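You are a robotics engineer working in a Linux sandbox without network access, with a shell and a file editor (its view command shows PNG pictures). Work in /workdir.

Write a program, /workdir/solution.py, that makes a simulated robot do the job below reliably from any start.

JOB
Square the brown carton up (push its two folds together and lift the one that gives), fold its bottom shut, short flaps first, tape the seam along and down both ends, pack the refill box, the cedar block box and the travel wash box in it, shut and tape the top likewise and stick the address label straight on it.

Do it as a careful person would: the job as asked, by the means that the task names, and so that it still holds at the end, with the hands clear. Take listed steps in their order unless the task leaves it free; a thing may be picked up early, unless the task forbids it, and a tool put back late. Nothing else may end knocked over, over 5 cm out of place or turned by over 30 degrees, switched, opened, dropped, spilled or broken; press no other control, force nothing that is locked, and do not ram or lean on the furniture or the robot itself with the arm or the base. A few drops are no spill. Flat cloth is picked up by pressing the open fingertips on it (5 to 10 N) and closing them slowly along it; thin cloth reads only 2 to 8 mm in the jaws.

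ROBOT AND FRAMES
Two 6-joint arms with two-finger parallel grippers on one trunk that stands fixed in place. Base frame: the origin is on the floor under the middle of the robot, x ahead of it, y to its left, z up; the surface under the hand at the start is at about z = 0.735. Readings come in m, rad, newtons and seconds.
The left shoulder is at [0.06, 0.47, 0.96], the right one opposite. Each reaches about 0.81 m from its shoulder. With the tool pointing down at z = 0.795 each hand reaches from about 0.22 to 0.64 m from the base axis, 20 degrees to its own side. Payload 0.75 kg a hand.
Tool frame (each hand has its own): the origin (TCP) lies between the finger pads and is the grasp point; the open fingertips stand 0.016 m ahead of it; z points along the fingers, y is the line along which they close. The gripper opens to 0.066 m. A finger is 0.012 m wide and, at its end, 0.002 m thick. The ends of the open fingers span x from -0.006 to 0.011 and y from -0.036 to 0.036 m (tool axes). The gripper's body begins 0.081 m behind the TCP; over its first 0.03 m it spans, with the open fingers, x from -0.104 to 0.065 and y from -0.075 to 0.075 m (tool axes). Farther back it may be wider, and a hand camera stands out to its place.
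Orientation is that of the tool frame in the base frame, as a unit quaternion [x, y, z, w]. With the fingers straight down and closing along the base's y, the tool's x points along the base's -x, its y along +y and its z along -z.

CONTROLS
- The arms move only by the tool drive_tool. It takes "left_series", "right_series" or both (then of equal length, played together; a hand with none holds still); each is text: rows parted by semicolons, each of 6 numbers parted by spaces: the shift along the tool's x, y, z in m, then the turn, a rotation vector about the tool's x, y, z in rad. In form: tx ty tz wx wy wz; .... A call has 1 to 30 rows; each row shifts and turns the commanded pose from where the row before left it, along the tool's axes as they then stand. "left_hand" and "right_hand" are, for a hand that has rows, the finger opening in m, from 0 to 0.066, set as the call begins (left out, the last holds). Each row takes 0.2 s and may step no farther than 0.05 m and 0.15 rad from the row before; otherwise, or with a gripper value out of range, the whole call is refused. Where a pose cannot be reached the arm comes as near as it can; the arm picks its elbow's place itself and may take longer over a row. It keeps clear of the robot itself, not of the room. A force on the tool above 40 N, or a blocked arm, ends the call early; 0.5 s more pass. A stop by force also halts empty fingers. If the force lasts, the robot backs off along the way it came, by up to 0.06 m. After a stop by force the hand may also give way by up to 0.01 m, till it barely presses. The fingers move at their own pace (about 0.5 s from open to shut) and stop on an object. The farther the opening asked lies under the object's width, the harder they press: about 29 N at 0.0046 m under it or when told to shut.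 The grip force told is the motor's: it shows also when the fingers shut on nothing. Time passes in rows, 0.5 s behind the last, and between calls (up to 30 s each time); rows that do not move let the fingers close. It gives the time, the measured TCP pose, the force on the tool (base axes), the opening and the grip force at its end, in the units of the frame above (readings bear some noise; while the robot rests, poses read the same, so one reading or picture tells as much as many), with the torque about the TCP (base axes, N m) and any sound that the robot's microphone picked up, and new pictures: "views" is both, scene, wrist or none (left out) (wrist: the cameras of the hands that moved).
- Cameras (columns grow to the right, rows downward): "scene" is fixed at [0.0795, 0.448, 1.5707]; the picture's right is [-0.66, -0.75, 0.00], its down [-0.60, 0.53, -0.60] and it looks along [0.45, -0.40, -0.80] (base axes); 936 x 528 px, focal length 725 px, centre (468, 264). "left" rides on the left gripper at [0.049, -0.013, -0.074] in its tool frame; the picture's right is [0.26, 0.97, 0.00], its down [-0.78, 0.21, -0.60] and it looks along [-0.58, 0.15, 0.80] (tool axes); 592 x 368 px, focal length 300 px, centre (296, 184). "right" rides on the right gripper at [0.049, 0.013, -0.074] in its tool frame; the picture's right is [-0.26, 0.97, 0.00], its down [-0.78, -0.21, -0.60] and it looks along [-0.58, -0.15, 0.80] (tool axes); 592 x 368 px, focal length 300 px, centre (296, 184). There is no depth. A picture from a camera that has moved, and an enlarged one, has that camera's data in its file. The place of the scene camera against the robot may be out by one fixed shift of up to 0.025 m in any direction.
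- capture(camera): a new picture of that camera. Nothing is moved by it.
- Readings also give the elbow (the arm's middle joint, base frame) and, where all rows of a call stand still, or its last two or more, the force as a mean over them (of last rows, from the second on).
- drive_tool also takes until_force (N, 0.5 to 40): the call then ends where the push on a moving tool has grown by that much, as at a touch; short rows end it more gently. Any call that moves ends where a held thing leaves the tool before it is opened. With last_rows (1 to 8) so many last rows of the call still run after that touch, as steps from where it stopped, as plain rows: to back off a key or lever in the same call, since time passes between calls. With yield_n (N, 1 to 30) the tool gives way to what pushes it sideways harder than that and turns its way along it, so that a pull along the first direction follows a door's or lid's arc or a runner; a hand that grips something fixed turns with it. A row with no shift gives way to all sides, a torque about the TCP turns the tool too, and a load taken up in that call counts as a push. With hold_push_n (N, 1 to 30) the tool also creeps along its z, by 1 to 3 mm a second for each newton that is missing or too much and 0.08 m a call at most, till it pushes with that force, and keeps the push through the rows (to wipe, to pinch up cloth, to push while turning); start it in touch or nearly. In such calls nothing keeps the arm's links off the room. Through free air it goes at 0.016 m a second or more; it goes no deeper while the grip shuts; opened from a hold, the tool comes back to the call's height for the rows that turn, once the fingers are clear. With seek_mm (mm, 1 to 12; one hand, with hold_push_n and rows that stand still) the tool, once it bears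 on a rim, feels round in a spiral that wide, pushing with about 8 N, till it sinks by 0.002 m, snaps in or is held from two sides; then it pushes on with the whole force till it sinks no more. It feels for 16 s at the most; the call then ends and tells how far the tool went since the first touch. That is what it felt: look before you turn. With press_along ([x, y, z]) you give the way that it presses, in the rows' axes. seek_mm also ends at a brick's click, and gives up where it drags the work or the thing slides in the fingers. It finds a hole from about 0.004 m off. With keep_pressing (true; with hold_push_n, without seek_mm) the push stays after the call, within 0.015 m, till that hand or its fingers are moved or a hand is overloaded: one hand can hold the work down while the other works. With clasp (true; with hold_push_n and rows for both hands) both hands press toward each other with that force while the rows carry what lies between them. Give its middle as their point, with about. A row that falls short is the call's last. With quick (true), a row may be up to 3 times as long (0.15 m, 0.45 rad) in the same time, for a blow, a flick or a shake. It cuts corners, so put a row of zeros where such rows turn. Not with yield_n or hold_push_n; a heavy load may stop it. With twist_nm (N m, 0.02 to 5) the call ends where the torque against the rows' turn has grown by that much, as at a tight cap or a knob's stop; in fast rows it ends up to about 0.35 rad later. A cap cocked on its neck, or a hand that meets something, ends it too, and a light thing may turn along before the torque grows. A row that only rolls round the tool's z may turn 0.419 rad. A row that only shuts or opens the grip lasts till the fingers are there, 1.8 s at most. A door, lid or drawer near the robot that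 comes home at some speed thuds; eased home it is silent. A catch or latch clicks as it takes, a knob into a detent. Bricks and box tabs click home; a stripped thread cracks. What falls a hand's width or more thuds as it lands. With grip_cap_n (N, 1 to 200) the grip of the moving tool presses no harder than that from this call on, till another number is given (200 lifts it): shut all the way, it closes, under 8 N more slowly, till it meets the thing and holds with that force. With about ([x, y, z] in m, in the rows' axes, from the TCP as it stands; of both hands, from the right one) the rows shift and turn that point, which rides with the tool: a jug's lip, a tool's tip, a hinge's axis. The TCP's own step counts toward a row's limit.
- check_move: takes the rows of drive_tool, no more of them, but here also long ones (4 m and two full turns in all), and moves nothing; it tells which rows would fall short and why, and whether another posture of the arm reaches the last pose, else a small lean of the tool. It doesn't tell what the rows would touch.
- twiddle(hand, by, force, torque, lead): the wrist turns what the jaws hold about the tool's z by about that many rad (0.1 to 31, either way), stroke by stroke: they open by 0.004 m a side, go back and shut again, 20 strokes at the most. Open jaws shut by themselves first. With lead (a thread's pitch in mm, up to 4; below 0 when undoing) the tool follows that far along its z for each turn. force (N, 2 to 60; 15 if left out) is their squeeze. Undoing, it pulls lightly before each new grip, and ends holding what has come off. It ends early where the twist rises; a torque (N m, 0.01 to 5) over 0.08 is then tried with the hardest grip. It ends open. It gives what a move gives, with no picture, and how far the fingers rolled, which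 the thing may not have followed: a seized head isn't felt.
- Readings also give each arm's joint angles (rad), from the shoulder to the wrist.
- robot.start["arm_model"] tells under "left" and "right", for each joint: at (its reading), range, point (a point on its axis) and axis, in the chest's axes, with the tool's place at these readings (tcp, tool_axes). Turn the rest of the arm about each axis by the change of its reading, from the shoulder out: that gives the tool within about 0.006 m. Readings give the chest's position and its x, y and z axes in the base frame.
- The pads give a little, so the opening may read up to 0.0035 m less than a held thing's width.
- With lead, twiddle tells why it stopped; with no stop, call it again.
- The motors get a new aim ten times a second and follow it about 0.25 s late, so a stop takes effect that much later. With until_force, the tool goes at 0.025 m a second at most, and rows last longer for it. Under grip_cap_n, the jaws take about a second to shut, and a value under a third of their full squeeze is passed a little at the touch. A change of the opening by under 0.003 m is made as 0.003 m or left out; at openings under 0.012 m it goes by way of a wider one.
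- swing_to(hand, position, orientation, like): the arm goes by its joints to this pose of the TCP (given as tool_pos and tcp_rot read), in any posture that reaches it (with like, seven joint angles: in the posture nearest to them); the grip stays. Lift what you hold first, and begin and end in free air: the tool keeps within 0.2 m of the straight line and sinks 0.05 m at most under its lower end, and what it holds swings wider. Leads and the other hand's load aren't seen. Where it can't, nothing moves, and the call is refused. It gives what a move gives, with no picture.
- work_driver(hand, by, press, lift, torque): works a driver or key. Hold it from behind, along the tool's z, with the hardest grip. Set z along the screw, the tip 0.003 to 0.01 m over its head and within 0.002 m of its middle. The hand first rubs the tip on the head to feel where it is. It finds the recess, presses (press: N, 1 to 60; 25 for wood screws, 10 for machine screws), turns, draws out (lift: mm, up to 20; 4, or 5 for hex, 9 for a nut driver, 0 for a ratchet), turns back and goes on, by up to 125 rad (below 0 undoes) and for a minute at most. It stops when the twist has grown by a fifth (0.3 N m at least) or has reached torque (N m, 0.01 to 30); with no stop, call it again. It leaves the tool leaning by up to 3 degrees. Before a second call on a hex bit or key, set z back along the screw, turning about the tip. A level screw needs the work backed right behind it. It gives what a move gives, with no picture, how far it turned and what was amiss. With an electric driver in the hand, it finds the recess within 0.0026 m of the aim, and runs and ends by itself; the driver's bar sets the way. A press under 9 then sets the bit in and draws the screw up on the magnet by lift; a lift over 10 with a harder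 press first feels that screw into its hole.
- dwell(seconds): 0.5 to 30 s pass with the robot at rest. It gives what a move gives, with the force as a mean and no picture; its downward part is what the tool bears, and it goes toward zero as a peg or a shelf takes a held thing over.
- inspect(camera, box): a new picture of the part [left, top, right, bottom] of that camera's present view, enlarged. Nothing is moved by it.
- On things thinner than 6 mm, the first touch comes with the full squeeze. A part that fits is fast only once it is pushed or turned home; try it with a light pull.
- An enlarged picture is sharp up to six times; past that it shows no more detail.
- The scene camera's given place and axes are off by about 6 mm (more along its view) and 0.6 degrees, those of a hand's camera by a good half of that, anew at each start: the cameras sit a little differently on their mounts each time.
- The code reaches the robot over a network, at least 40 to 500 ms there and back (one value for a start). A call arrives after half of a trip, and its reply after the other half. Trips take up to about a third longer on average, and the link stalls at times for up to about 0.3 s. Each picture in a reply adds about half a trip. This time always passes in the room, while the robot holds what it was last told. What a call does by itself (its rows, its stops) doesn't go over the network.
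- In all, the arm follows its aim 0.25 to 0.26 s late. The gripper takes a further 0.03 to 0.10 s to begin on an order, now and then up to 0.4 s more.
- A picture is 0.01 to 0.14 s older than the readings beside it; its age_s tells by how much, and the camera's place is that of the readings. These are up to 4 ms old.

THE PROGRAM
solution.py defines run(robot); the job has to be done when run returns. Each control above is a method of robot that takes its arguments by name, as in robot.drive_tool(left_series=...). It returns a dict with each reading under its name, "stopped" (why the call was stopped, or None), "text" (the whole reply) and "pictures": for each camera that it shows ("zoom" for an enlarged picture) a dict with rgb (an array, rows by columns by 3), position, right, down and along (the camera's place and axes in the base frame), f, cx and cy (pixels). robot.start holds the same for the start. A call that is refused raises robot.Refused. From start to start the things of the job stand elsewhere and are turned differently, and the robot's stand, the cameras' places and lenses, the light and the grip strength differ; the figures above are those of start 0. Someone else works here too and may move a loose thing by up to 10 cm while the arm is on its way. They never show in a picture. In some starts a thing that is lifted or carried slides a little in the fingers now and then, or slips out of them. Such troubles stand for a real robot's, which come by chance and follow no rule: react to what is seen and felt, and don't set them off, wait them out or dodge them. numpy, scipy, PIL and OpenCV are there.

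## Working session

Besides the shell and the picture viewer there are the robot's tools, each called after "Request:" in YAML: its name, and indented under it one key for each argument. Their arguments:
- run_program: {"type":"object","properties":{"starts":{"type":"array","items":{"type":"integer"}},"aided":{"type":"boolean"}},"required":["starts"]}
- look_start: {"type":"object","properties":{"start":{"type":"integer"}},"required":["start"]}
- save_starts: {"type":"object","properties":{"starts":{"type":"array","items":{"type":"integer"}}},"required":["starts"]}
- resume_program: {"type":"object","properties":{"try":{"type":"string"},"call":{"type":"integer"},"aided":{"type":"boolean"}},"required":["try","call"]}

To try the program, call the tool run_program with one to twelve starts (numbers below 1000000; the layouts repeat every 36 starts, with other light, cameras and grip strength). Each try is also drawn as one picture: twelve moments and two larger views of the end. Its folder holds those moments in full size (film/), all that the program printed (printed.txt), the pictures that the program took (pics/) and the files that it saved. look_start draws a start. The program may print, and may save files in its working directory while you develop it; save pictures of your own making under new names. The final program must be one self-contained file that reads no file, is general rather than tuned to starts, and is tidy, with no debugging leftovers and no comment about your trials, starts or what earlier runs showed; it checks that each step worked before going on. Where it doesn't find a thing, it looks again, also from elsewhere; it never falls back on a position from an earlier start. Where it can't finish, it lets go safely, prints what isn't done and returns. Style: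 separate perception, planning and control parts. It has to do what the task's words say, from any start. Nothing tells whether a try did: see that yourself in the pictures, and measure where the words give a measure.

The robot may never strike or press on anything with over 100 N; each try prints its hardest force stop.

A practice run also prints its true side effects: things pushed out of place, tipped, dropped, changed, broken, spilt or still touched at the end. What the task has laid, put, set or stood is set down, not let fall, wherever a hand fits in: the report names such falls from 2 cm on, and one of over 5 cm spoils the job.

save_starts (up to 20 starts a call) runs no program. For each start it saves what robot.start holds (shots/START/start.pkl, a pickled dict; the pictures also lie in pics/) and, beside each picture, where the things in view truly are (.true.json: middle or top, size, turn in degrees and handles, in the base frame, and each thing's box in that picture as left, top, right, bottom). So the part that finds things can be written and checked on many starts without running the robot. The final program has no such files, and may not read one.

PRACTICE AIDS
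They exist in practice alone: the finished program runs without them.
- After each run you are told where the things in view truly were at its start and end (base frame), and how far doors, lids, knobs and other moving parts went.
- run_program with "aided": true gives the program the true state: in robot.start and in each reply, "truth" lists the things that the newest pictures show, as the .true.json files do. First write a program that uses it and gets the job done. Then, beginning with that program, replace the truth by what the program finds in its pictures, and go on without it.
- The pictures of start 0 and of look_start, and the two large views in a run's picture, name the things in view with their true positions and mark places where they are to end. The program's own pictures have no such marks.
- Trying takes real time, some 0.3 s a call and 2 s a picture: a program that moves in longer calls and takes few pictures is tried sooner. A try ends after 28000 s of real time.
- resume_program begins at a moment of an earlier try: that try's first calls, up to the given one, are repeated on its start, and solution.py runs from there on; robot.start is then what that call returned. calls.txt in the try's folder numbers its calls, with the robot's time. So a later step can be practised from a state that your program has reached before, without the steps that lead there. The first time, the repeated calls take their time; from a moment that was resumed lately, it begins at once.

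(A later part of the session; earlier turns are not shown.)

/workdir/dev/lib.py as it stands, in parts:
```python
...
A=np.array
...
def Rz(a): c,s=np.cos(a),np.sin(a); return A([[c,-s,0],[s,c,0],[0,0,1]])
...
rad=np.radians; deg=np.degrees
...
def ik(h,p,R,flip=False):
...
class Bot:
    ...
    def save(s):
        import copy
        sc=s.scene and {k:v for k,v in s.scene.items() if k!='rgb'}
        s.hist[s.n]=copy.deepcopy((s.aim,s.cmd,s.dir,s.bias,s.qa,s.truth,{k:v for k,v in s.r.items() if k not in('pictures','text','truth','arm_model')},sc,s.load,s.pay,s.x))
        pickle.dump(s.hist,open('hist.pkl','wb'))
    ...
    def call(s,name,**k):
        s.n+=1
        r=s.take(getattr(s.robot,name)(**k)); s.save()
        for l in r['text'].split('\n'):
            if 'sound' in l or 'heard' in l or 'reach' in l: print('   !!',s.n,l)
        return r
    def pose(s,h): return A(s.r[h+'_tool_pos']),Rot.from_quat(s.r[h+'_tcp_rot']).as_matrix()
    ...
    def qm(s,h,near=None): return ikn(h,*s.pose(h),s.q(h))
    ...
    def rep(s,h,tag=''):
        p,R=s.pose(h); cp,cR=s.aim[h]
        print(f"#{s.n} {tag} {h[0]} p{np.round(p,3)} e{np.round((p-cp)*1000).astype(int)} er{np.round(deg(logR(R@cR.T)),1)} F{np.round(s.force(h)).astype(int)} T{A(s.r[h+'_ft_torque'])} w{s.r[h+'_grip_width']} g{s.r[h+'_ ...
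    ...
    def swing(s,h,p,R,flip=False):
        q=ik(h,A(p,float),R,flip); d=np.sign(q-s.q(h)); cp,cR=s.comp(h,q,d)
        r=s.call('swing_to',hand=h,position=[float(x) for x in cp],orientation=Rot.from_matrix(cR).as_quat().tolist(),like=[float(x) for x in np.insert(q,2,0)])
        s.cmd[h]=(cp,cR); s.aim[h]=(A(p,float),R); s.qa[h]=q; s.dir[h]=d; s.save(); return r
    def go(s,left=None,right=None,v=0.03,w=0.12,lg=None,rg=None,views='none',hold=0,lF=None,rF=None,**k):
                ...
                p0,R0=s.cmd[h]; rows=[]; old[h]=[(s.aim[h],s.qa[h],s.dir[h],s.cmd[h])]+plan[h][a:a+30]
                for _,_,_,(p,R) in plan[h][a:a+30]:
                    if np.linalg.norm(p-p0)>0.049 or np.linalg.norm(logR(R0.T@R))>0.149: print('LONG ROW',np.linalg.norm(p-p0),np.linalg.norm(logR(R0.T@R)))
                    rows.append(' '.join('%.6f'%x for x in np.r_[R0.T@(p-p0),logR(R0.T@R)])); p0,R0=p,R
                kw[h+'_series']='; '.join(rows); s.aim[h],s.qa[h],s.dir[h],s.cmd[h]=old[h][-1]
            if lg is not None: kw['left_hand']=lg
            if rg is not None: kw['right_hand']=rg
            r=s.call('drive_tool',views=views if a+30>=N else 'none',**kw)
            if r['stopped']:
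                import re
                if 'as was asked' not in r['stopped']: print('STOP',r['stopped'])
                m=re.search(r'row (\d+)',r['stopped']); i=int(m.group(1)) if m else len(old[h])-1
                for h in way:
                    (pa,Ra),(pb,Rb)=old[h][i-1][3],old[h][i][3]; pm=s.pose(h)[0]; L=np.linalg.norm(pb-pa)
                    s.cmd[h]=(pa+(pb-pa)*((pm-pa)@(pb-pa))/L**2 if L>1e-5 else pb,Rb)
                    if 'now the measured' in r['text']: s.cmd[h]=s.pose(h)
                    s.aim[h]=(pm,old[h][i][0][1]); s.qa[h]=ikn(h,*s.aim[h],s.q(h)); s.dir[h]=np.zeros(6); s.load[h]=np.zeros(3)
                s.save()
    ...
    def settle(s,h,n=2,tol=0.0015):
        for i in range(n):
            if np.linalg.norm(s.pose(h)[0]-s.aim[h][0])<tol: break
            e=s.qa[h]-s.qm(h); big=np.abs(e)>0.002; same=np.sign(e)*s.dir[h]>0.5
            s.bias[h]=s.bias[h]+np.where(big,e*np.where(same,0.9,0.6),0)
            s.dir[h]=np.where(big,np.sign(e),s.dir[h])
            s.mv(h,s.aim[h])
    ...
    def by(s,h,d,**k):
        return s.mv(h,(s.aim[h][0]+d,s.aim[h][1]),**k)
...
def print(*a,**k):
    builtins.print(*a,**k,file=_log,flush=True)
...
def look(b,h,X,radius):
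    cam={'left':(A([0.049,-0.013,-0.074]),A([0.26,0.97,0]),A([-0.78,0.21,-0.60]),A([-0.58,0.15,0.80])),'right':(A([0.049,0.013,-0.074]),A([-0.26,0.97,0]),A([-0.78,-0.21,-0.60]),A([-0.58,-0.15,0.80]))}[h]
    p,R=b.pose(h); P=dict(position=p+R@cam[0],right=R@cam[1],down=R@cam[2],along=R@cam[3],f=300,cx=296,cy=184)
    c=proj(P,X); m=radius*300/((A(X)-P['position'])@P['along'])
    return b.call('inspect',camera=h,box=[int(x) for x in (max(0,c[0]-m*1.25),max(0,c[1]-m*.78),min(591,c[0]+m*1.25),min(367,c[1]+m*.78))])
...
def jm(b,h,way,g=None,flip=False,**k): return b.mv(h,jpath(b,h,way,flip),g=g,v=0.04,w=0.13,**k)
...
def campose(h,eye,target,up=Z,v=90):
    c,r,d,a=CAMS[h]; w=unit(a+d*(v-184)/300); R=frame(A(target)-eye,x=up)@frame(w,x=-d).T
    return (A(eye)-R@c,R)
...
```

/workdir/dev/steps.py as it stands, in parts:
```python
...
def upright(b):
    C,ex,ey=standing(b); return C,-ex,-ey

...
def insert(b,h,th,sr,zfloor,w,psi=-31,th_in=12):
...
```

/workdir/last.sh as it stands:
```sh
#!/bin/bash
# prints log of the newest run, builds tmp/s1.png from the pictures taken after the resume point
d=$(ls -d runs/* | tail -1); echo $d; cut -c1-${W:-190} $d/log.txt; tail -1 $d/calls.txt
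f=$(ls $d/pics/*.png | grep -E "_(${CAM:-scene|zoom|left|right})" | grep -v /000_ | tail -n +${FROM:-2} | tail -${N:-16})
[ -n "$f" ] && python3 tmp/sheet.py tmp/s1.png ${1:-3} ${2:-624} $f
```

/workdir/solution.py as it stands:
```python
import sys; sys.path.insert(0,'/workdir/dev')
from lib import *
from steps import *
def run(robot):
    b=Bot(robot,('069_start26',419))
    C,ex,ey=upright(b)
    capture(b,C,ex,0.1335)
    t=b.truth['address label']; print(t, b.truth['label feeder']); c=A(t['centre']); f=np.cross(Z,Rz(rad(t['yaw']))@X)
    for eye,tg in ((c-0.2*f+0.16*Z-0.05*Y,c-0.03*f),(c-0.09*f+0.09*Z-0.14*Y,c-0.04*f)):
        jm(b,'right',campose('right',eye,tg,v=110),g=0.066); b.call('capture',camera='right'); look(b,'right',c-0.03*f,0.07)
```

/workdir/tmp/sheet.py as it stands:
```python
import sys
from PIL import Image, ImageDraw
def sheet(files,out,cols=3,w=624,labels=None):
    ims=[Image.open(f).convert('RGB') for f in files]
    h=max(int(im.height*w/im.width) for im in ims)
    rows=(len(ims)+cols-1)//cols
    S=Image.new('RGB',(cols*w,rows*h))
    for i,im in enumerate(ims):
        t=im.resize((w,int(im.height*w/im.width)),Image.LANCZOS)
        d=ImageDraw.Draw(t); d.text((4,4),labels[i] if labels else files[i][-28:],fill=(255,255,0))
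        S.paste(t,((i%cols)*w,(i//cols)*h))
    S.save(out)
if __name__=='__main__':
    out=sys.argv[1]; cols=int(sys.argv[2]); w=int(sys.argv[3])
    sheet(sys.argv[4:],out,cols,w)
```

Request:
resume_program:
  try: "069_start26"
  call: 419
  aided: true

```text
start 26: the program crashed; ended at 634 s after 4 calls; force stops 0; side effects: none; picture: runs/070_start26/film.png
truly, at the start (base frame, m): brown carton middle [0.435, 0.12, 0.737], turned -90.0 degrees; refill box middle [0.344, 0.383, 0.755], turned -164.0 degrees; brown carton inside top [0.375, 0.12, 0.813], turned -90.0 degrees; cedar block box middle [0.652, 0.31, 0.75], turned 152.0 degrees; travel wash box middle [0.649, 0.154, 0.752], turned -96.0 degrees; address label middle [0.565, -0.275, 0.81], turned -90.0 degrees; brown carton back bottom flap middle [0.331, -0.03, 0.746], turned to 0.0 degrees (shut 90.0, open 0.0); brown carton back wall middle [0.435, -0.03, 0.746], turned to 178.0 degrees (shut 90.0, open 0.0); brown carton front bottom flap middle [0.331, 0.12, 0.737], turned to 0.0 degrees (shut 90.0, open 0.0); brown carton left bottom flap middle [0.335, 0.155, 0.743], turned to 0.0 degrees (shut 90.0, open 0.0); brown carton back top flap middle [0.539, -0.03, 0.746], turned to 0.0 degrees (shut 90.0, open 0.0); brown carton left wall middle [0.435, 0.155, 0.743], turned to 2.0 degrees (shut 90.0, open 0.0); red tape gun middle [0.383, -0.316, 0.764], turned -70.0 degrees; brown carton left top flap middle [0.535, 0.155, 0.743], turned to 0.0 degrees (shut 90.0, open 0.0); brown carton front top flap middle [0.539, 0.12, 0.737], turned to 0.0 degrees (shut 90.0, open 0.0); label feeder middle [0.591, -0.275, 0.772], turned -90.0 degrees
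truly, at the end (base frame, m): brown carton middle [0.307, -0.077, 0.802], turned 147.0 degrees; refill box middle [0.318, 0.03, 0.763], turned 117.0 degrees; cedar block box middle [0.342, -0.022, 0.795], turned 115.0 degrees; travel wash box middle [0.381, -0.057, 0.76], turned -64.0 degrees; address label middle [0.565, -0.275, 0.81], turned -90.0 degrees; brown carton back top flap middle [0.376, 0.04, 0.903], turned to 27.1 degrees (shut 90.0, open 0.0); brown carton front top flap middle [0.318, -0.06, 0.9], turned to 34.3 degrees (shut 90.0, open 0.0); brown carton left top flap middle [0.407, -0.053, 0.864], turned to 90.9 degrees (shut 90.0, open 0.0); brown carton right top flap middle [0.285, 0.03, 0.864], turned to 91.3 degrees (shut 90.0, open 0.0); brown carton back wall middle [0.385, 0.055, 0.804], turned to 92.6 degrees (shut 90.0, open 0.0); brown carton left wall middle [0.44, -0.072, 0.803], turned to 87.4 degrees (shut 90.0, open 0.0); brown carton right wall middle [0.253, 0.05, 0.803], turned to 87.4 degrees (shut 90.0, open 0.0); brown carton front bottom flap middle [0.328, -0.045, 0.737], turned to 90.0 degrees (shut 90.0, open 0.0); brown carton left bottom flap middle [0.407, -0.052, 0.741], turned to 89.7 degrees (shut 90.0, open 0.0); red tape gun middle [0.377, -0.341, 0.764], turned -69.0 degrees; label feeder middle [0.591, -0.275, 0.772], turned -90.0 degrees
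truly, parts that move: brown carton back bottom flap turns from 90 (shut) to 0 (open) degrees: 0 at the start, 0 to 89.5 on the way, 89.5 at the end; brown carton back wall turns from 90 (shut) to 0 (open) degrees: 178 at the start, 92.6 to 178 on the way, 92.6 at the end; brown carton front bottom flap turns from 90 (shut) to 0 (open) degrees: 0 at the start, 0 to 90.1 on the way, 90 at the end; brown carton left bottom flap turns from 90 (shut) to 0 (open) degrees: 0 at the start, 0 to 89.8 on the way, 89.7 at the end; brown carton back top flap turns from 90 (shut) to 0 (open) degrees: 0 at the start, -0.5 to 55.9 on the way, 27.1 at the end; brown carton left wall turns from 90 (shut) to 0 (open) degrees: 2 at the start, 2 to 87.4 on the way, 87.4 at the end; brown carton left top flap turns from 90 (shut) to 0 (open) degrees: 0 at the start, 0 to 159.9 on the way, 90.9 at the end; brown carton front top flap turns from 90 (shut) to 0 (open) degrees: 0 at the start, -1.9 to 68.5 on the way, 34.3 at the end
Traceback (most recent call last):
  File "solution.py", line 7, in run
    capture(b,C,ex,0.1335)
    ~~~~~~~^^^^^^^^^^^^^^^
  File "/workdir/dev/steps.py", line 216, in capture
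    for h in H: b.settle(h)
                ~~~~~~~~^^^
  File "/workdir/dev/lib.py", line 169, in settle
    s.mv(h,s.aim[h])
    ~~~~^^^^^^^^^^^^
  File "/workdir/dev/lib.py", line 171, in mv
    return s.go(**{h:way,h[0]+'g':g,h[0]+'F':F},**k)
           ~~~~^^^^^^^^^^^^^^^^^^^^^^^^^^^^^^^^^^^^^
  File "/workdir/dev/lib.py", line 150, in go
    r=s.call('drive_tool',views=views if a+30>=N else 'none',**kw)
  File "/workdir/dev/lib.py", line 96, in call
    r=s.take(getattr(s.robot,name)(**k)); s.save()
             ~~~~~~~~~~~~~~~~~~~~~^^^^^
Refused: row 1 steps farther than a row can; nothing moved
```

```bash
cd /workdir && python3 - <<'E'
s=open('dev/lib.py').read()
s=s.replace("""            if r['stopped']:
                import re""","""            if 'out of reach' in r['text']:
                print(r['text'][:900])
                for h in way:
                    if h+' hand out of reach' in r['text']: s.cmd[h]=s.pose(h); s.aim[h]=s.pose(h); s.qa[h]=s.qm(h); s.dir[h]=np.zeros(6)
                s.save()
            if r['stopped']:
                import re""")
s=s.replace("""            s.bias[h]=s.bias[h]+np.where(big,e*np.where(same,0.9,0.6),0)""","""            s.bias[h]=s.bias[h]+np.clip(np.where(big,e*np.where(same,0.9,0.6),0),-0.03,0.03)""")
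open('dev/lib.py','w').write(s)
s=open('solution.py').read()
s=s.replace("    C,ex,ey=upright(b)\n","    C,ex,ey=upright(b); p,R=b.pose('left'); b.swing('left',p+0.01*Z,R); b.rep('left')\n")
open('solution.py','w').write(s)
E
python3 dev/dry.py 069_start26 419
```

```text
dry ok
```

Request:
resume_program:
  try: "069_start26"
  call: 419
  aided: true

```text
start 26: the program crashed; ended at 668 s after 26 calls; force stops 1, the hardest at 40 N; side effects: parcel back top is still touched; parcel front top is still touched; picture: runs/071_start26/film.png
truly, at the start (base frame, m): brown carton middle [0.435, 0.12, 0.737], turned -90.0 degrees; refill box middle [0.344, 0.383, 0.755], turned -164.0 degrees; brown carton inside top [0.375, 0.12, 0.813], turned -90.0 degrees; cedar block box middle [0.652, 0.31, 0.75], turned 152.0 degrees; travel wash box middle [0.649, 0.154, 0.752], turned -96.0 degrees; address label middle [0.565, -0.275, 0.81], turned -90.0 degrees; brown carton back bottom flap middle [0.331, -0.03, 0.746], turned to 0.0 degrees (shut 90.0, open 0.0); brown carton back wall middle [0.435, -0.03, 0.746], turned to 178.0 degrees (shut 90.0, open 0.0); brown carton front bottom flap middle [0.331, 0.12, 0.737], turned to 0.0 degrees (shut 90.0, open 0.0); brown carton left bottom flap middle [0.335, 0.155, 0.743], turned to 0.0 degrees (shut 90.0, open 0.0); brown carton back top flap middle [0.539, -0.03, 0.746], turned to 0.0 degrees (shut 90.0, open 0.0); brown carton left wall middle [0.435, 0.155, 0.743], turned to 2.0 degrees (shut 90.0, open 0.0); red tape gun middle [0.383, -0.316, 0.764], turned -70.0 degrees; brown carton left top flap middle [0.535, 0.155, 0.743], turned to 0.0 degrees (shut 90.0, open 0.0); brown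 carton front top flap middle [0.539, 0.12, 0.737], turned to 0.0 degrees (shut 90.0, open 0.0); label feeder middle [0.591, -0.275, 0.772], turned -90.0 degrees
truly, at the end (base frame, m): brown carton middle [0.307, -0.077, 0.803], turned 147.0 degrees; cedar block box middle [0.342, -0.022, 0.795], turned 115.0 degrees; travel wash box middle [0.381, -0.057, 0.76], turned -64.0 degrees; address label middle [0.565, -0.275, 0.81], turned -90.0 degrees; brown carton back top flap middle [0.365, 0.024, 0.878], turned to 75.6 degrees (shut 90.0, open 0.0); brown carton right top flap middle [0.286, 0.031, 0.864], turned to 91.3 degrees (shut 90.0, open 0.0); brown carton front top flap middle [0.328, -0.045, 0.872], turned to 84.0 degrees (shut 90.0, open 0.0); brown carton left top flap middle [0.407, -0.052, 0.864], turned to 90.9 degrees (shut 90.0, open 0.0); brown carton back wall middle [0.386, 0.055, 0.803], turned to 92.6 degrees (shut 90.0, open 0.0); brown carton right wall middle [0.253, 0.051, 0.803], turned to 87.4 degrees (shut 90.0, open 0.0); brown carton left wall middle [0.44, -0.072, 0.803], turned to 87.4 degrees (shut 90.0, open 0.0); red tape gun middle [0.42, -0.349, 0.764], turned -83.0 degrees; label feeder middle [0.591, -0.275, 0.772], turned -90.0 degrees
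truly, parts that move: brown carton back bottom flap turns from 90 (shut) to 0 (open) degrees: 0 at the start, 0 to 89.5 on the way, 89.5 at the end; brown carton back wall turns from 90 (shut) to 0 (open) degrees: 178 at the start, 92.6 to 178 on the way, 92.6 at the end; brown carton front bottom flap turns from 90 (shut) to 0 (open) degrees: 0 at the start, 0 to 90 on the way, 90 at the end; brown carton left bottom flap turns from 90 (shut) to 0 (open) degrees: 0 at the start, 0 to 89.7 on the way, 89.7 at the end; brown carton back top flap turns from 90 (shut) to 0 (open) degrees: 0 at the start, 0 to 81.9 on the way, 75.6 at the end; brown carton left wall turns from 90 (shut) to 0 (open) degrees: 2 at the start, 2 to 87.4 on the way, 87.4 at the end; brown carton left top flap turns from 90 (shut) to 0 (open) degrees: 0 at the start, 0 to 90.9 on the way, 90.9 at the end; brown carton front top flap turns from 90 (shut) to 0 (open) degrees: 0 at the start, 0 to 86.9 on the way, 84 at the end
Traceback (most recent call last):
  File "solution.py", line 10, in run
    jm(b,'right',campose('right',eye,tg,v=110),g=0.066); b.call('capture',camera='right'); look(b,'right',c-0.03*f,0.07)
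                                                                                           ~~~~^^^^^^^^^^^^^^^^^^^^^^^^^
  File "/workdir/dev/lib.py", line 232, in look
    return b.call('inspect',camera=h,box=[int(x) for x in (max(0,c[0]-m*1.25),max(0,c[1]-m*.78),min(591,c[0]+m*1.25),min(367,c[1]+m*.78))])
           ~~~~~~^^^^^^^^^^^^^^^^^^^^^^^^^^^^^^^^^^^^^^^^^^^^^^^^^^^^^^^^^^^^^^^^^^^^^^^^^^^^^^^^^^^^^^^^^^^^^^^^^^^^^^^^^^^^^^^^^^^^^^^^^^
  File "/workdir/dev/lib.py", line 96, in call
    r=s.take(getattr(s.robot,name)(**k)); s.save()
             ~~~~~~~~~~~~~~~~~~~~~^^^^^
Refused: 8110 is not a number from 0 to 368
```

```bash
cd /workdir && FROM=1 N=12 ./last.sh 3 620
```

```text
runs/071_start26
#420  l p[0.244 0.107 0.94 ] e[  8  -1 -11] er[-6.1  1.5 -0.9] F[-1 -4 -2] T[ 0.03 -0.03  0.09] w0.0246 g0 
  #429  C[0.307, -0.077, 0.802] y147.0 t90 btf=27.1 bw=92.6 ftf=34.3 lbf=89.7 ltf=90.9 lw=87.4 rtf=91.3 rw=87.4
  #431  C[0.307, -0.076, 0.804] y147.0 t90 btf=27.1 bw=92.6 ftf=53.9 lbf=89.7 ltf=90.9 lw=87.4 rtf=91.3 rw=87.4
  #433  C[0.307, -0.076, 0.803] y147.0 t90 btf=48.2 bw=92.6 ftf=77.4 lbf=89.7 ltf=90.9 lw=87.4 rtf=91.3 rw=87.4
  #435  C[0.307, -0.076, 0.804] y147.0 t90 btf=73.0 bw=92.6 ftf=84.6 ltf=90.9 lw=87.4 rtf=91.3 rw=87.4
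#437  l p[0.334 0.021 0.891] e[15 11  2] er[-2.2 -1.   5.3] F[ 1  5 15] T[ 0.23 -0.31 -0.06] w0.0657 g0 
  #438  C[0.307, -0.076, 0.803] y147.0 t90 btf=77.9 bw=92.6 ftf=85.6 ltf=90.9 lw=87.4 rtf=91.3 rw=87.4
{'name': 'address label', 'centre': [0.565, -0.275, 0.81], 'size': [0.076, 0.114, 0.0], 'yaw': -90.0, 'tilt': 0, 'foot_top_z': [0.809, 0.811], 'at': 438} {'name': 'label feeder', 'centre': [
STOP stopped in row 30 (right hand): the force on the tool passed its limit at 40 N (the readings are from after the stop); the commanded pose is now the measured one
444 667.5 s capture
```

```bash
cd /workdir
cat > solution.py <<'E'
import sys; sys.path.insert(0,'/workdir/dev')
from lib import *
from steps import *
def run(robot):
    b=Bot(robot,('071_start26',438))
    C,ex,ey=upright(b)
    t=b.truth['address label']; c=A(t['centre']); f=np.cross(Z,Rz(rad(t['yaw']))@X)
    b.by('right',0.1*Z-0.1*Y)
    for eye,tg in ((c-0.15*f+0.17*Z,c-0.02*f),(c-0.2*f+0.09*Z+0.02*Y,c-0.04*f),(c-0.08*f+0.085*Z-0.17*Y,c-0.04*f)):
        p,R=campose('right',eye,tg,up=-Z,v=110); print(p,R[:,2])
        jm(b,'right',[(p+0.1*Z,R),(p,R)],g=0.066); b.call('capture',camera='right'); look(b,'right',c-0.03*f,0.075); b.by('right',0.1*Z)
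E
python3 dev/dry.py 071_start26 438; python3 - <<'E'
import sys; sys.path.insert(0,'dev')
from lib import *
c=A([0.565,-0.275,0.81]); f=X
for eye,tg in ((c-0.15*f+0.17*Z,c-0.02*f),(c-0.2*f+0.09*Z+0.02*Y,c-0.04*f),(c-0.08*f+0.085*Z-0.17*Y,c-0.04*f)):
    p,R=campose('right',eye,tg,up=-Z,v=110); print(p,R[:,2],R[:,0],ik('right',p,R))
E
```

```text
dry ok
[ 0.4826 -0.2753  0.9211] [ 0.251  -0.0048 -0.968 ] [-0.9359 -0.2565 -0.2414] [ 0.4835  0.2939  1.6722 -0.1485  0.9571  0.297 ]
[ 0.4498 -0.2659  0.8728] [ 0.6098 -0.081  -0.7884] [-0.7887 -0.16   -0.5936] [ 0.6879  0.2416  2.0899 -1.0112  0.5595  1.3702]
[ 0.5052 -0.3605  0.8727] [ 0.1554  0.6398 -0.7526] [ 0.0829 -0.7677 -0.6355] [-0.0441  0.428   1.8087  0.8993  0.9706 -2.198 ]
```

Request:
resume_program:
  try: "071_start26"
  call: 438
  aided: true

```text
start 26: the program ran to its end; ended at 670 s after 13 calls; force stops 0; side effects: parcel back top is still touched; parcel front top is still touched; picture: runs/072_start26/film.png
truly, at the start (base frame, m): brown carton middle [0.435, 0.12, 0.737], turned -90.0 degrees; refill box middle [0.344, 0.383, 0.755], turned -164.0 degrees; brown carton inside top [0.375, 0.12, 0.813], turned -90.0 degrees; cedar block box middle [0.652, 0.31, 0.75], turned 152.0 degrees; travel wash box middle [0.649, 0.154, 0.752], turned -96.0 degrees; address label middle [0.565, -0.275, 0.81], turned -90.0 degrees; brown carton back bottom flap middle [0.331, -0.03, 0.746], turned to 0.0 degrees (shut 90.0, open 0.0); brown carton back wall middle [0.435, -0.03, 0.746], turned to 178.0 degrees (shut 90.0, open 0.0); brown carton front bottom flap middle [0.331, 0.12, 0.737], turned to 0.0 degrees (shut 90.0, open 0.0); brown carton left bottom flap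 middle [0.335, 0.155, 0.743], turned to 0.0 degrees (shut 90.0, open 0.0); brown carton back top flap middle [0.539, -0.03, 0.746], turned to 0.0 degrees (shut 90.0, open 0.0); brown carton left wall middle [0.435, 0.155, 0.743], turned to 2.0 degrees (shut 90.0, open 0.0); red tape gun middle [0.383, -0.316, 0.764], turned -70.0 degrees; brown carton left top flap middle [0.535, 0.155, 0.743], turned to 0.0 degrees (shut 90.0, open 0.0); brown carton front top flap middle [0.539, 0.12, 0.737], turned to 0.0 degrees (shut 90.0, open 0.0); label feeder middle [0.591, -0.275, 0.772], turned -90.0 degrees
truly, at the end (base frame, m): brown carton middle [0.307, -0.076, 0.803], turned 147.0 degrees; cedar block box middle [0.342, -0.021, 0.795], turned 115.0 degrees; travel wash box middle [0.381, -0.056, 0.76], turned -64.0 degrees; address label middle [0.565, -0.275, 0.81], turned -90.0 degrees; brown carton back top flap middle [0.365, 0.024, 0.873], turned to 82.4 degrees (shut 90.0, open 0.0); brown carton right top flap middle [0.286, 0.031, 0.863], turned to 91.3 degrees (shut 90.0, open 0.0); brown carton front top flap middle [0.328, -0.044, 0.87], turned to 86.9 degrees (shut 90.0, open 0.0); brown carton left top flap middle [0.407, -0.052, 0.864], turned to 90.9 degrees (shut 90.0, open 0.0); brown carton back wall middle [0.386, 0.056, 0.802], turned to 92.6 degrees (shut 90.0, open 0.0); brown carton right wall middle [0.253, 0.051, 0.803], turned to 87.4 degrees (shut 90.0, open 0.0); brown carton left wall middle [0.44, -0.071, 0.803], turned to 87.4 degrees (shut 90.0, open 0.0); brown carton front bottom flap middle [0.328, -0.045, 0.737], turned to 89.9 degrees (shut 90.0, open 0.0); label feeder middle [0.591, -0.275, 0.772], turned -90.0 degrees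; red tape gun middle [0.377, -0.341, 0.764], turned -69.0 degrees
truly, parts that move: brown carton back bottom flap turns from 90 (shut) to 0 (open) degrees: 0 at the start, 0 to 89.6 on the way, 89.6 at the end; brown carton back wall turns from 90 (shut) to 0 (open) degrees: 178 at the start, 92.6 to 178 on the way, 92.6 at the end; brown carton front bottom flap turns from 90 (shut) to 0 (open) degrees: 0 at the start, 0 to 90 on the way, 89.9 at the end; brown carton left bottom flap turns from 90 (shut) to 0 (open) degrees: 0 at the start, 0 to 89.7 on the way, 89.7 at the end; brown carton back top flap turns from 90 (shut) to 0 (open) degrees: 0 at the start, 0 to 82.4 on the way, 82.4 at the end; brown carton left wall turns from 90 (shut) to 0 (open) degrees: 2 at the start, 2 to 87.4 on the way, 87.4 at the end; brown carton left top flap turns from 90 (shut) to 0 (open) degrees: 0 at the start, 0 to 90.9 on the way, 90.9 at the end; brown carton front top flap turns from 90 (shut) to 0 (open) degrees: 0 at the start, 0 to 86.9 on the way, 86.9 at the end
```

```bash
cd /workdir && FROM=1 N=6 ./last.sh 2 900
```

```text
runs/072_start26
[ 0.4826 -0.2753  0.9211] [ 0.251  -0.0048 -0.968 ]
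[ 0.4498 -0.2659  0.8728] [ 0.6098 -0.081  -0.7884]
[ 0.5052 -0.3605  0.8727] [ 0.1554  0.6398 -0.7526]
451 670.2 s drive_tool
```

View /workdir/tmp/s1.png

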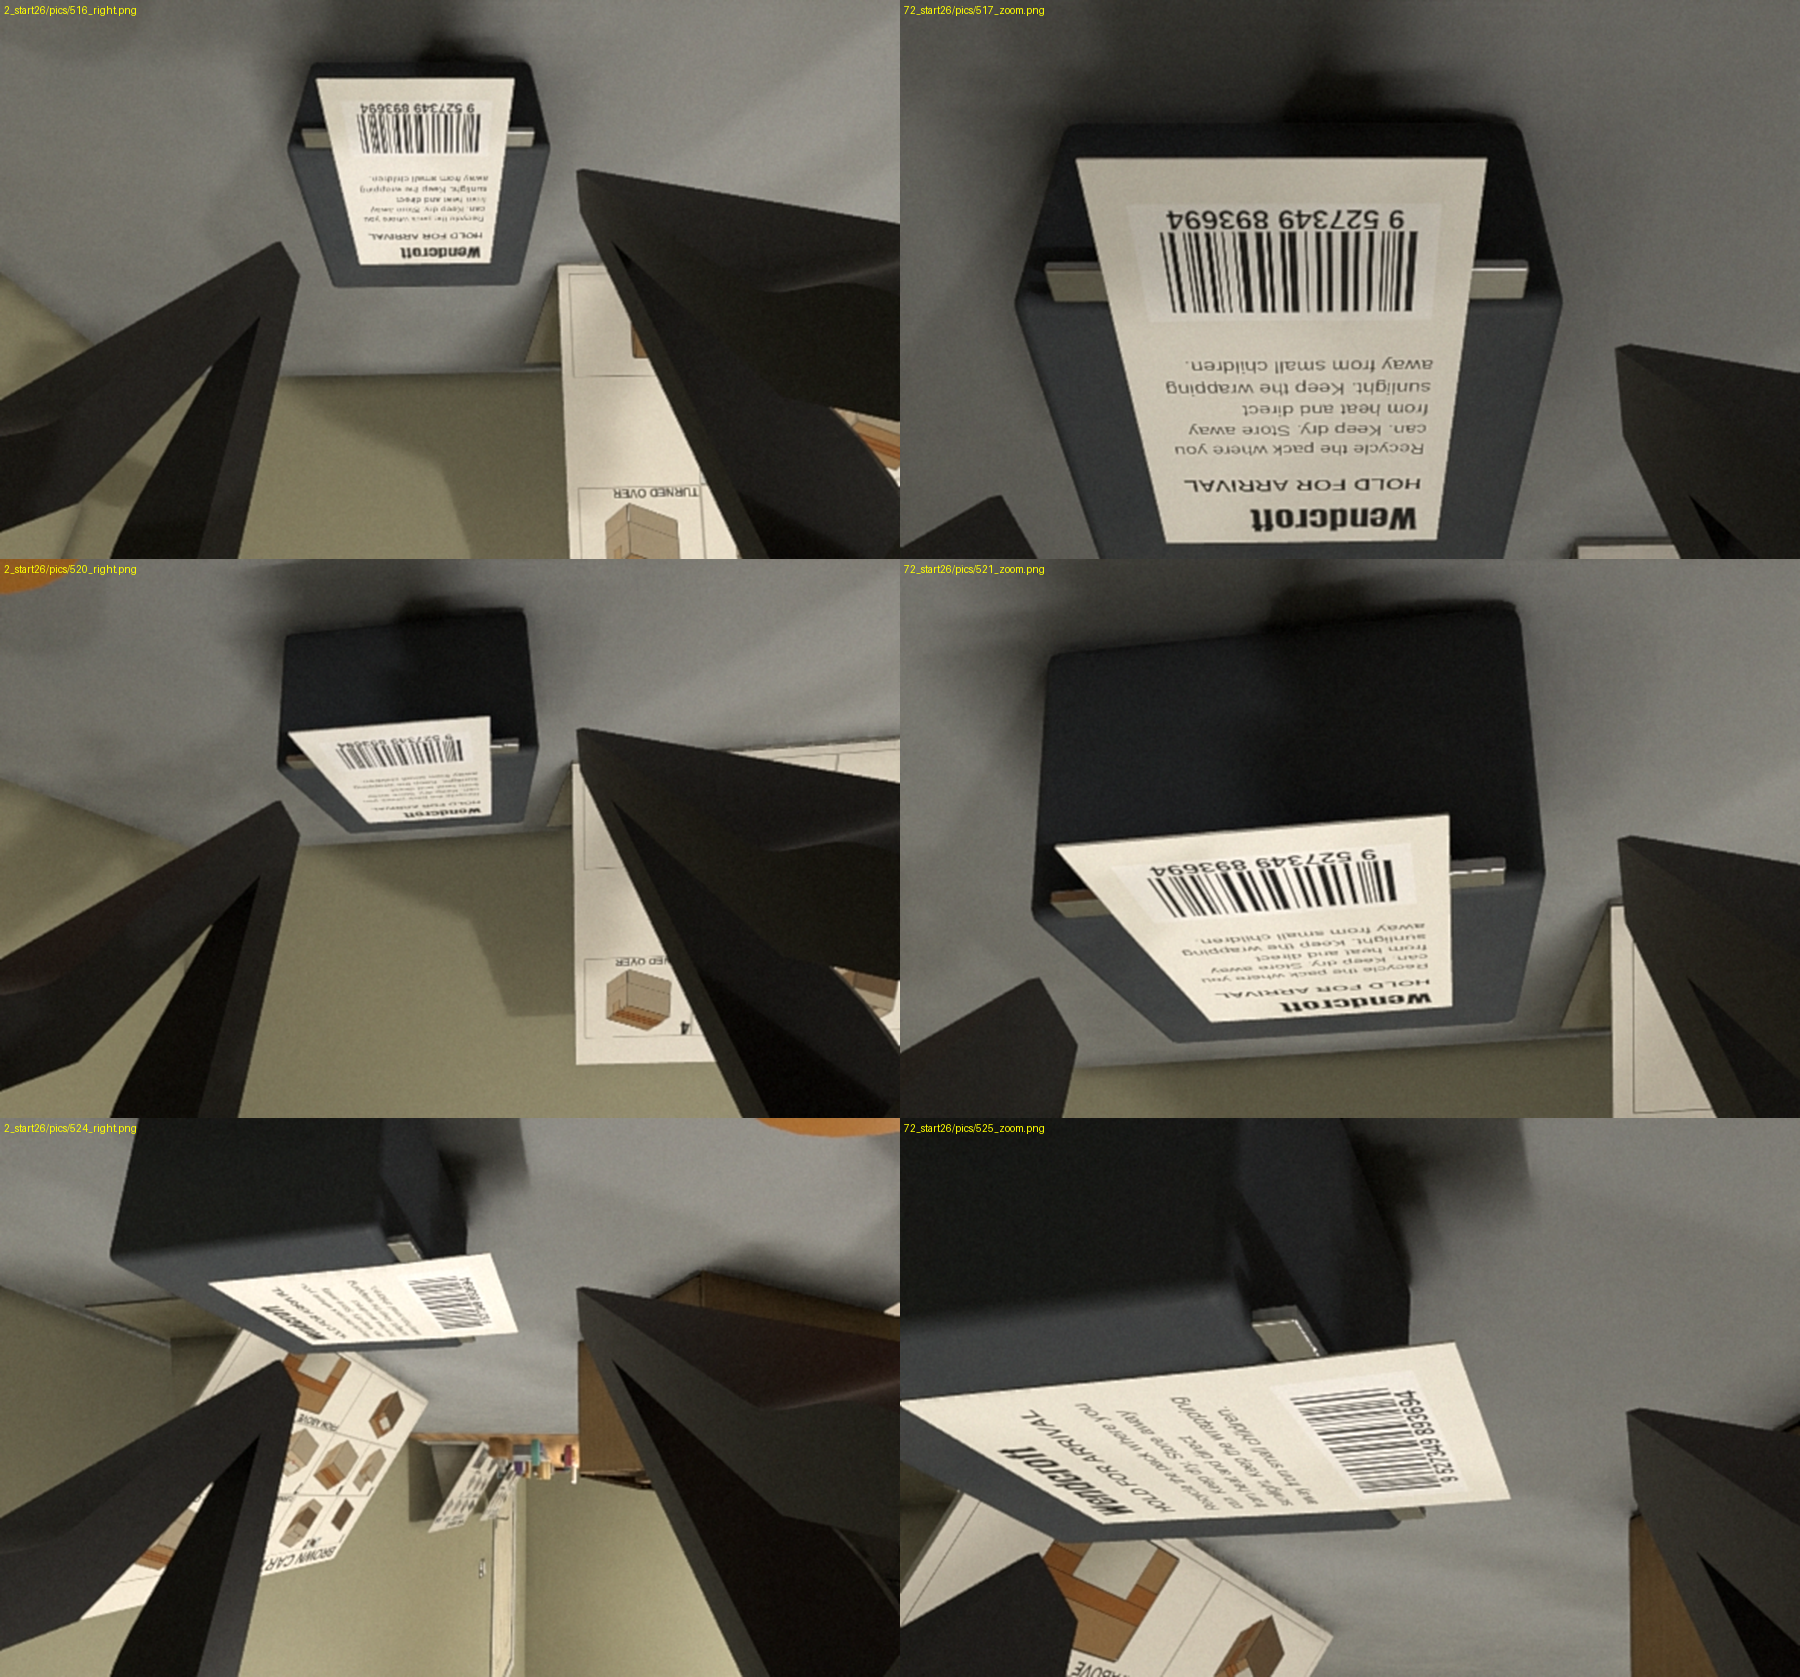

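```bash
cd /workdir
for r in 050 051 053; do echo "--- $r"; cut -c1-175 runs/${r}_*/log.txt | grep -v '^  #'; done
```

```text
--- 050
148 free w 0.0217 est [146  -1 -48] P [ 0.6  1.6 -0.5] F [-7.  9.  7.] true gam 29.2 roll -0.1 roller [ 0.1492 -0.0003 -0.0541] seen True
149  w 0.0217 est [119   2 -48] P [ 1.9  4.8 -2.3] F [10. -9.  2.] 
150 s0.121 w 0.0217 est [118   1 -47] P [ 2.8  4.8 -3.4] F [ 11. -10.   2.] 
151 s0.117 w 0.0218 est [113   0 -49] P [ 3.   2.3 -1.4] F [10. -9.  2.] 
152 s0.113 w 0.0222 est [109   1 -48] P [ 2.8  3.  -1.8] F [10. -9.  2.] 
153 s0.109 w 0.0222 est [109   1 -48] P [ 3.7  2.5 -2.5] F [10. -9.  2.] 
   !! 154 heard: rip
154 s0.105 w 0.0222 est [108   1 -49] P [ 4.5  2.  -2.2] F [12. -8.  2.] 
156 more w 0.0224 est [107   1 -49] P [ 5.3  2.  -2.8] F [12. -7.  2.] true gam 24.0 roll -0.9 roller [ 0.1272 -0.0016 -0.068 ] seen True
157 z-0.02 w 0.0224 est [107  -1 -26] P [ 4.8  2.2 -1. ] F [-0.  7.  8.] 
   !! 158 heard: rip
158 z-0.005 w 0.0224 est [107   0  -8] P [ 4.7  3.8 -1.7] F [-2.  8.  8.] 
160 z0.0 w 0.0224 est [107   0  -4] P [ 4.7  3.5 -1.3] F [-1.  9.  8.] true gam 23.5 roll -0.5 roller [ 0.1259 -0.0011 -0.0229] seen True
   !! 161 heard: rip
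161 z0.005 w 0.0224 est [107  -1   0] P [ 4.7  2.9 -0.7] F [-1.  9.  8.] 
162 z0.01 w 0.0224 est [107  -1   8] P [ 4.6  4.  -1.5] F [-1.  8.  9.] 
164 z0.015 w 0.0225 est [106  -1  13] P [ 4.6  3.8 -1.5] F [-2.  9.  9.] true gam 23.2 roll -1.9 roller [ 0.1264 -0.0058 -0.0074] seen True
   !! 165 heard: rip
165 z0.02 w 0.0226 est [105   0  19] P [ 4.5  3.5 -2.4] F [-2.  7.  6.] 
167 z0.025 w 0.0224 est [103  -1  25] P [ 4.4  3.7 -3.1] F [-2.  9.  7.] true gam 24.8 roll -1.6 roller [ 0.1197 -0.0053  0.0075] seen True
168 z0.03 w 0.022 est [81  0 32] P [-0.7  4.6 -0.6] F [-7. 10.  9.] 
170 z0.035 w 0.022 est [80  1 38] P [-0.7  5.9 -2.2] F [-7.  9. 10.] true gam 26.5 roll -2.7 roller [ 0.0938 -0.0022  0.0208] seen True
--- 051
172  w 0.0218 est [87  0 25] P [ 0.3  2.4 -2. ] F [  7. -10.  -1.] true gam 18.8 roll -1.7 roller [ 0.1025 -0.0031  0.013 ] seen True
173 z0.024 w 0.0218 est [87  1 24] P [ 0.3  2.2 -2.1] F [ 6. -9. -2.] 
174 z0.020 w 0.0218 est [87  2 22] P [ 0.3  3.5 -3.3] F [ 7. -9. -3.] 
175 z0.016 w 0.0217 est [87  2 21] P [ 0.2  4.  -3.8] F [ 5. -6. -1.] 
176 z0.012 w 0.0217 est [86  3 18] P [ 0.2  3.  -3.8] F [ 6. -9. -4.] 
   !! 177 heard: rip
177 z0.008 w 0.0217 est [86  4 15] P [ 0.3  2.8 -4.5] F [ 6. -9. -3.] 
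178 z0.004 w 0.0217 est [85  4 12] P [ 0.2  1.9 -4.2] F [ 5. -7. -3.] 
179 z0.000 w 0.0218 est [85  5  8] P [ 0.3  1.7 -4.5] F [ 6. -7. -5.] 
180 z-0.004 w 0.0218 est [84  5  6] P [ 0.2  2.2 -5.3] F [ 6. -7. -4.] 
181 z-0.008 w 0.0218 est [83  6  5] P [ 0.2  1.9 -6.2] F [ 5. -7. -6.] 
182 z-0.012 w 0.0218 est [83  7  4] P [ 0.2  2.9 -7.9] F [ 5. -7. -6.] 
183  w 0.0218 est [83  7  4] P [ 0.2  2.9 -7.9] F [ 5. -7. -6.] true gam 29.4 roll -0.1 roller [0.0699 0.0029 0.0123] seen True
   !! 184 heard: rip
184 s0.065 z-0.012 g18 w 0.0218 est [55  8  4] P [ 1.1  2.9 -8.3] F [ 4. -7. -6.] 
   !! 185 heard: rip
186 s0.045 z-0.011 g10 w 0.0218 est [35  8  4] P [ 1.   1.8 -6.6] F [ 2. -5. -5.] true gam 15.5 roll -0.0 roller [0.0161 0.0036 0.0127] seen True
#194  l p[0.417 0.004 0.96 ] e[-2  0  1] er[-0.2 -0.4 -0. ] F[ 8 -7 11] T[-0.23 -0.23  0.02] w0.066 g0 
   !! 196 heard: rip, rip
196 s0.02 z-0.011 g0 w 0.0218 est [10 10  5] P [  0.9   2.8 -10.6] F [ 1. -4. -5.] 
   !! 197 heard: rip
198 s-0.005 z-0.009 g-10 w 0.0218 est [-10  12   9] P [  1.1   4.4 -17.7] F [ 0.  5. -1.] true gam -4.9 roll -0.2 roller [-0.038   0.0043  0.0122] seen True
   !! 199 heard: rip
199 s-0.03 z-0.005 g-20 w 0.0217 est [-33  12  11] P [ -0.    4.9 -19.4] F [ 2.  6. -0.] 
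   !! 200 heard: rip
200 s-0.055 z-0.001 g-30 w 0.0217 est [-61   6   9] P [ -1.2   3.7 -15.4] F [5. 5. 2.] 
202 s-0.08 z0.003 g-38 w 0.0217 est [-88   4   9] P [-1.4  0.  -9.6] F [6. 7. 5.] true gam -41.4 roll 0.7 roller [-0.0937  0.0016  0.0126] seen True
204 s-0.090 w 0.0217 est [-100    3    9] P [-1.3  1.4 -8.2] F [7. 9. 7.] true gam -43.0 roll 0.0 roller [-0.1056 -0.0017  0.0123] seen True
206 s-0.098 w 0.0217 est [-108    2    8] P [-1.8 -0.5 -8.5] F [7. 8. 6.] true gam -42.8 roll 0.5 roller [-0.1148 -0.0006  0.0111] seen True
208 s-0.106 w 0.0218 est [-117    2    5] P [-1.7 -0.4 -7.2] F [8. 8. 8.] true gam -39.0 roll -0.4 roller [-0.1343 -0.0042  0.0015] seen True
210 s-0.114 w 0.0217 est [-124    1    5] P [-1.5 -0.  -7.1] F [ 8.  9. 10.] true gam -38.8 roll 0.1 roller [-0.1426 -0.0024  0.0003] seen True
212 s-0.122 w 0.0217 est [-132    1    4] P [-1.3  0.4 -7. ] F [8. 9. 9.] true gam -38.8 roll 0.1 roller [-0.1504 -0.0019  0.0003] seen True
214 s-0.130 w 0.0217 est [-141    2    4] P [-1.1  1.1 -7.3] F [8. 9. 8.] true gam -38.8 roll 0.1 roller [-0.1582 -0.0014  0.0003] seen True
--- 053
   !! 201 heard: rip
202 -0.07 w 0.0217 est [-72   7   9] P [ -0.6   2.  -14. ] F [5. 5. 2.] true gam -37.4 roll 1.1 roller [-0.0766  0.0048  0.0122] seen True
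204 -0.085 w 0.0217 est [-88   6   9] P [ -0.7   3.  -14.8] F [6. 7. 2.] true gam -37.1 roll 0.7 roller [-0.0926  0.0027  0.0119] seen True
   !! 205 heard: rip
206 -0.1 w 0.0217 est [-107    6    6] P [ -1.4   2.2 -15.2] F [3. 5. 1.] true gam -37.4 roll 1.1 roller [-0.1104  0.0037  0.0102] seen True
208 -0.112 w 0.0218 est [-123    3   -4] P [ -1.4   1.4 -10.1] F [6. 8. 8.] true gam -32.3 roll -0.1 roller [-0.1402 -0.0015 -0.0073] seen True
210 down w 0.0217 est [-116    3  -10] P [-1.2  0.2 -5.1] F [9. 9. 7.] true gam -47.7 roll -0.7 roller [-0.1322 -0.0013 -0.0155] seen True
212 -0.09 w 0.022 est [-99   4 -11] P [-2.2  0.9 -4.5] F [-12. -10.   2.] true gam -46.7 roll -0.7 roller [-0.126  -0.0012 -0.0287] seen True
213 -0.08 w 0.0221 est [-97   4 -10] P [-4.3  0.5 -6. ] F [-11. -10.   1.] 
   !! 214 heard: rip
214 -0.07 w 0.0224 est [-92   3 -10] P [-5.9  0.1 -6.1] F [-11.  -6.   4.] 
216 -0.06 w 0.0227 est [-83   2 -10] P [-5.9  2.2 -6.4] F [-12.  -9.   2.] true gam -43.7 roll -8.7 roller [-0.1223 -0.037  -0.0318] seen True
   !! 217 heard: snap
217 -0.02 w 0.0229 est [-82   4 -10] P [-6.2  2.1 -9. ] F [-4. -0. -1.] 
218 -0.035 w 0.0229 est [-81   1 -30] P [-5.9  3.3 -7.9] F [-4.  0.  2.] 
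220 -0.05 w 0.0229 est [-81   1 -46] P [-5.7  3.7 -7.6] F [-5. -1.  1.] true gam -47.4 roll -9.5 roller [-0.1199 -0.0408 -0.0695] seen True
221 -0.12 w 0.0208 est [-121    3  -48] P [-1.7 -0.7 -5.8] F [8. 8. 6.] 
223 -0.14 w 0.0208 est [-139    2  -55] P [-1.2  1.4 -7.7] F [-5. -6.  4.] true gam -37.6 roll -9.9 roller [-0.1696 -0.0348 -0.0641] seen True
224 -0.16 w 0.0207 est [-161    4  -52] P [ -1.    2.9 -10. ] F [ -9. -10.   2.] 
226 -0.18 w 0.0207 est [-180    3  -53] P [ -1.    2.2 -12.5] F [-7. -9.  1.] true gam -22.3 roll -9.3 roller [-0.212  -0.0336 -0.057 ] seen True
```

```bash
cd /workdir && ls runs/054_start26/pics | tail -8; ls runs/053_start26/pics | tail -30 | tr '\n' ' '; python3 tmp/sheet.py tmp/s2.png 2 900 $(ls runs/054_start26/pics/*right.png | tail -1) $(ls runs/053_start26/pics/*zoom.png | tail -1) $(ls runs/053_start26/pics/*zoom.png | tail -5 | head -2)
```

```text
284_zoom.json
284_zoom.png
291_scene.json
291_scene.png
294_scene.json
294_scene.png
297_right.json
297_right.png
252_zoom.json 252_zoom.png 254_zoom.json 254_zoom.png 256_zoom.json 256_zoom.png 258_zoom.json 258_zoom.png 261_zoom.json 261_zoom.png 263_zoom.json 263_zoom.png 267_zoom.json 267_zoom.png 271_zoom.json 271_zoom.png 274_zoom.json 274_zoom.png 278_zoom.json 278_zoom.png 280_scene.json 280_scene.png 282_zoom.json 282_zoom.png 
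```

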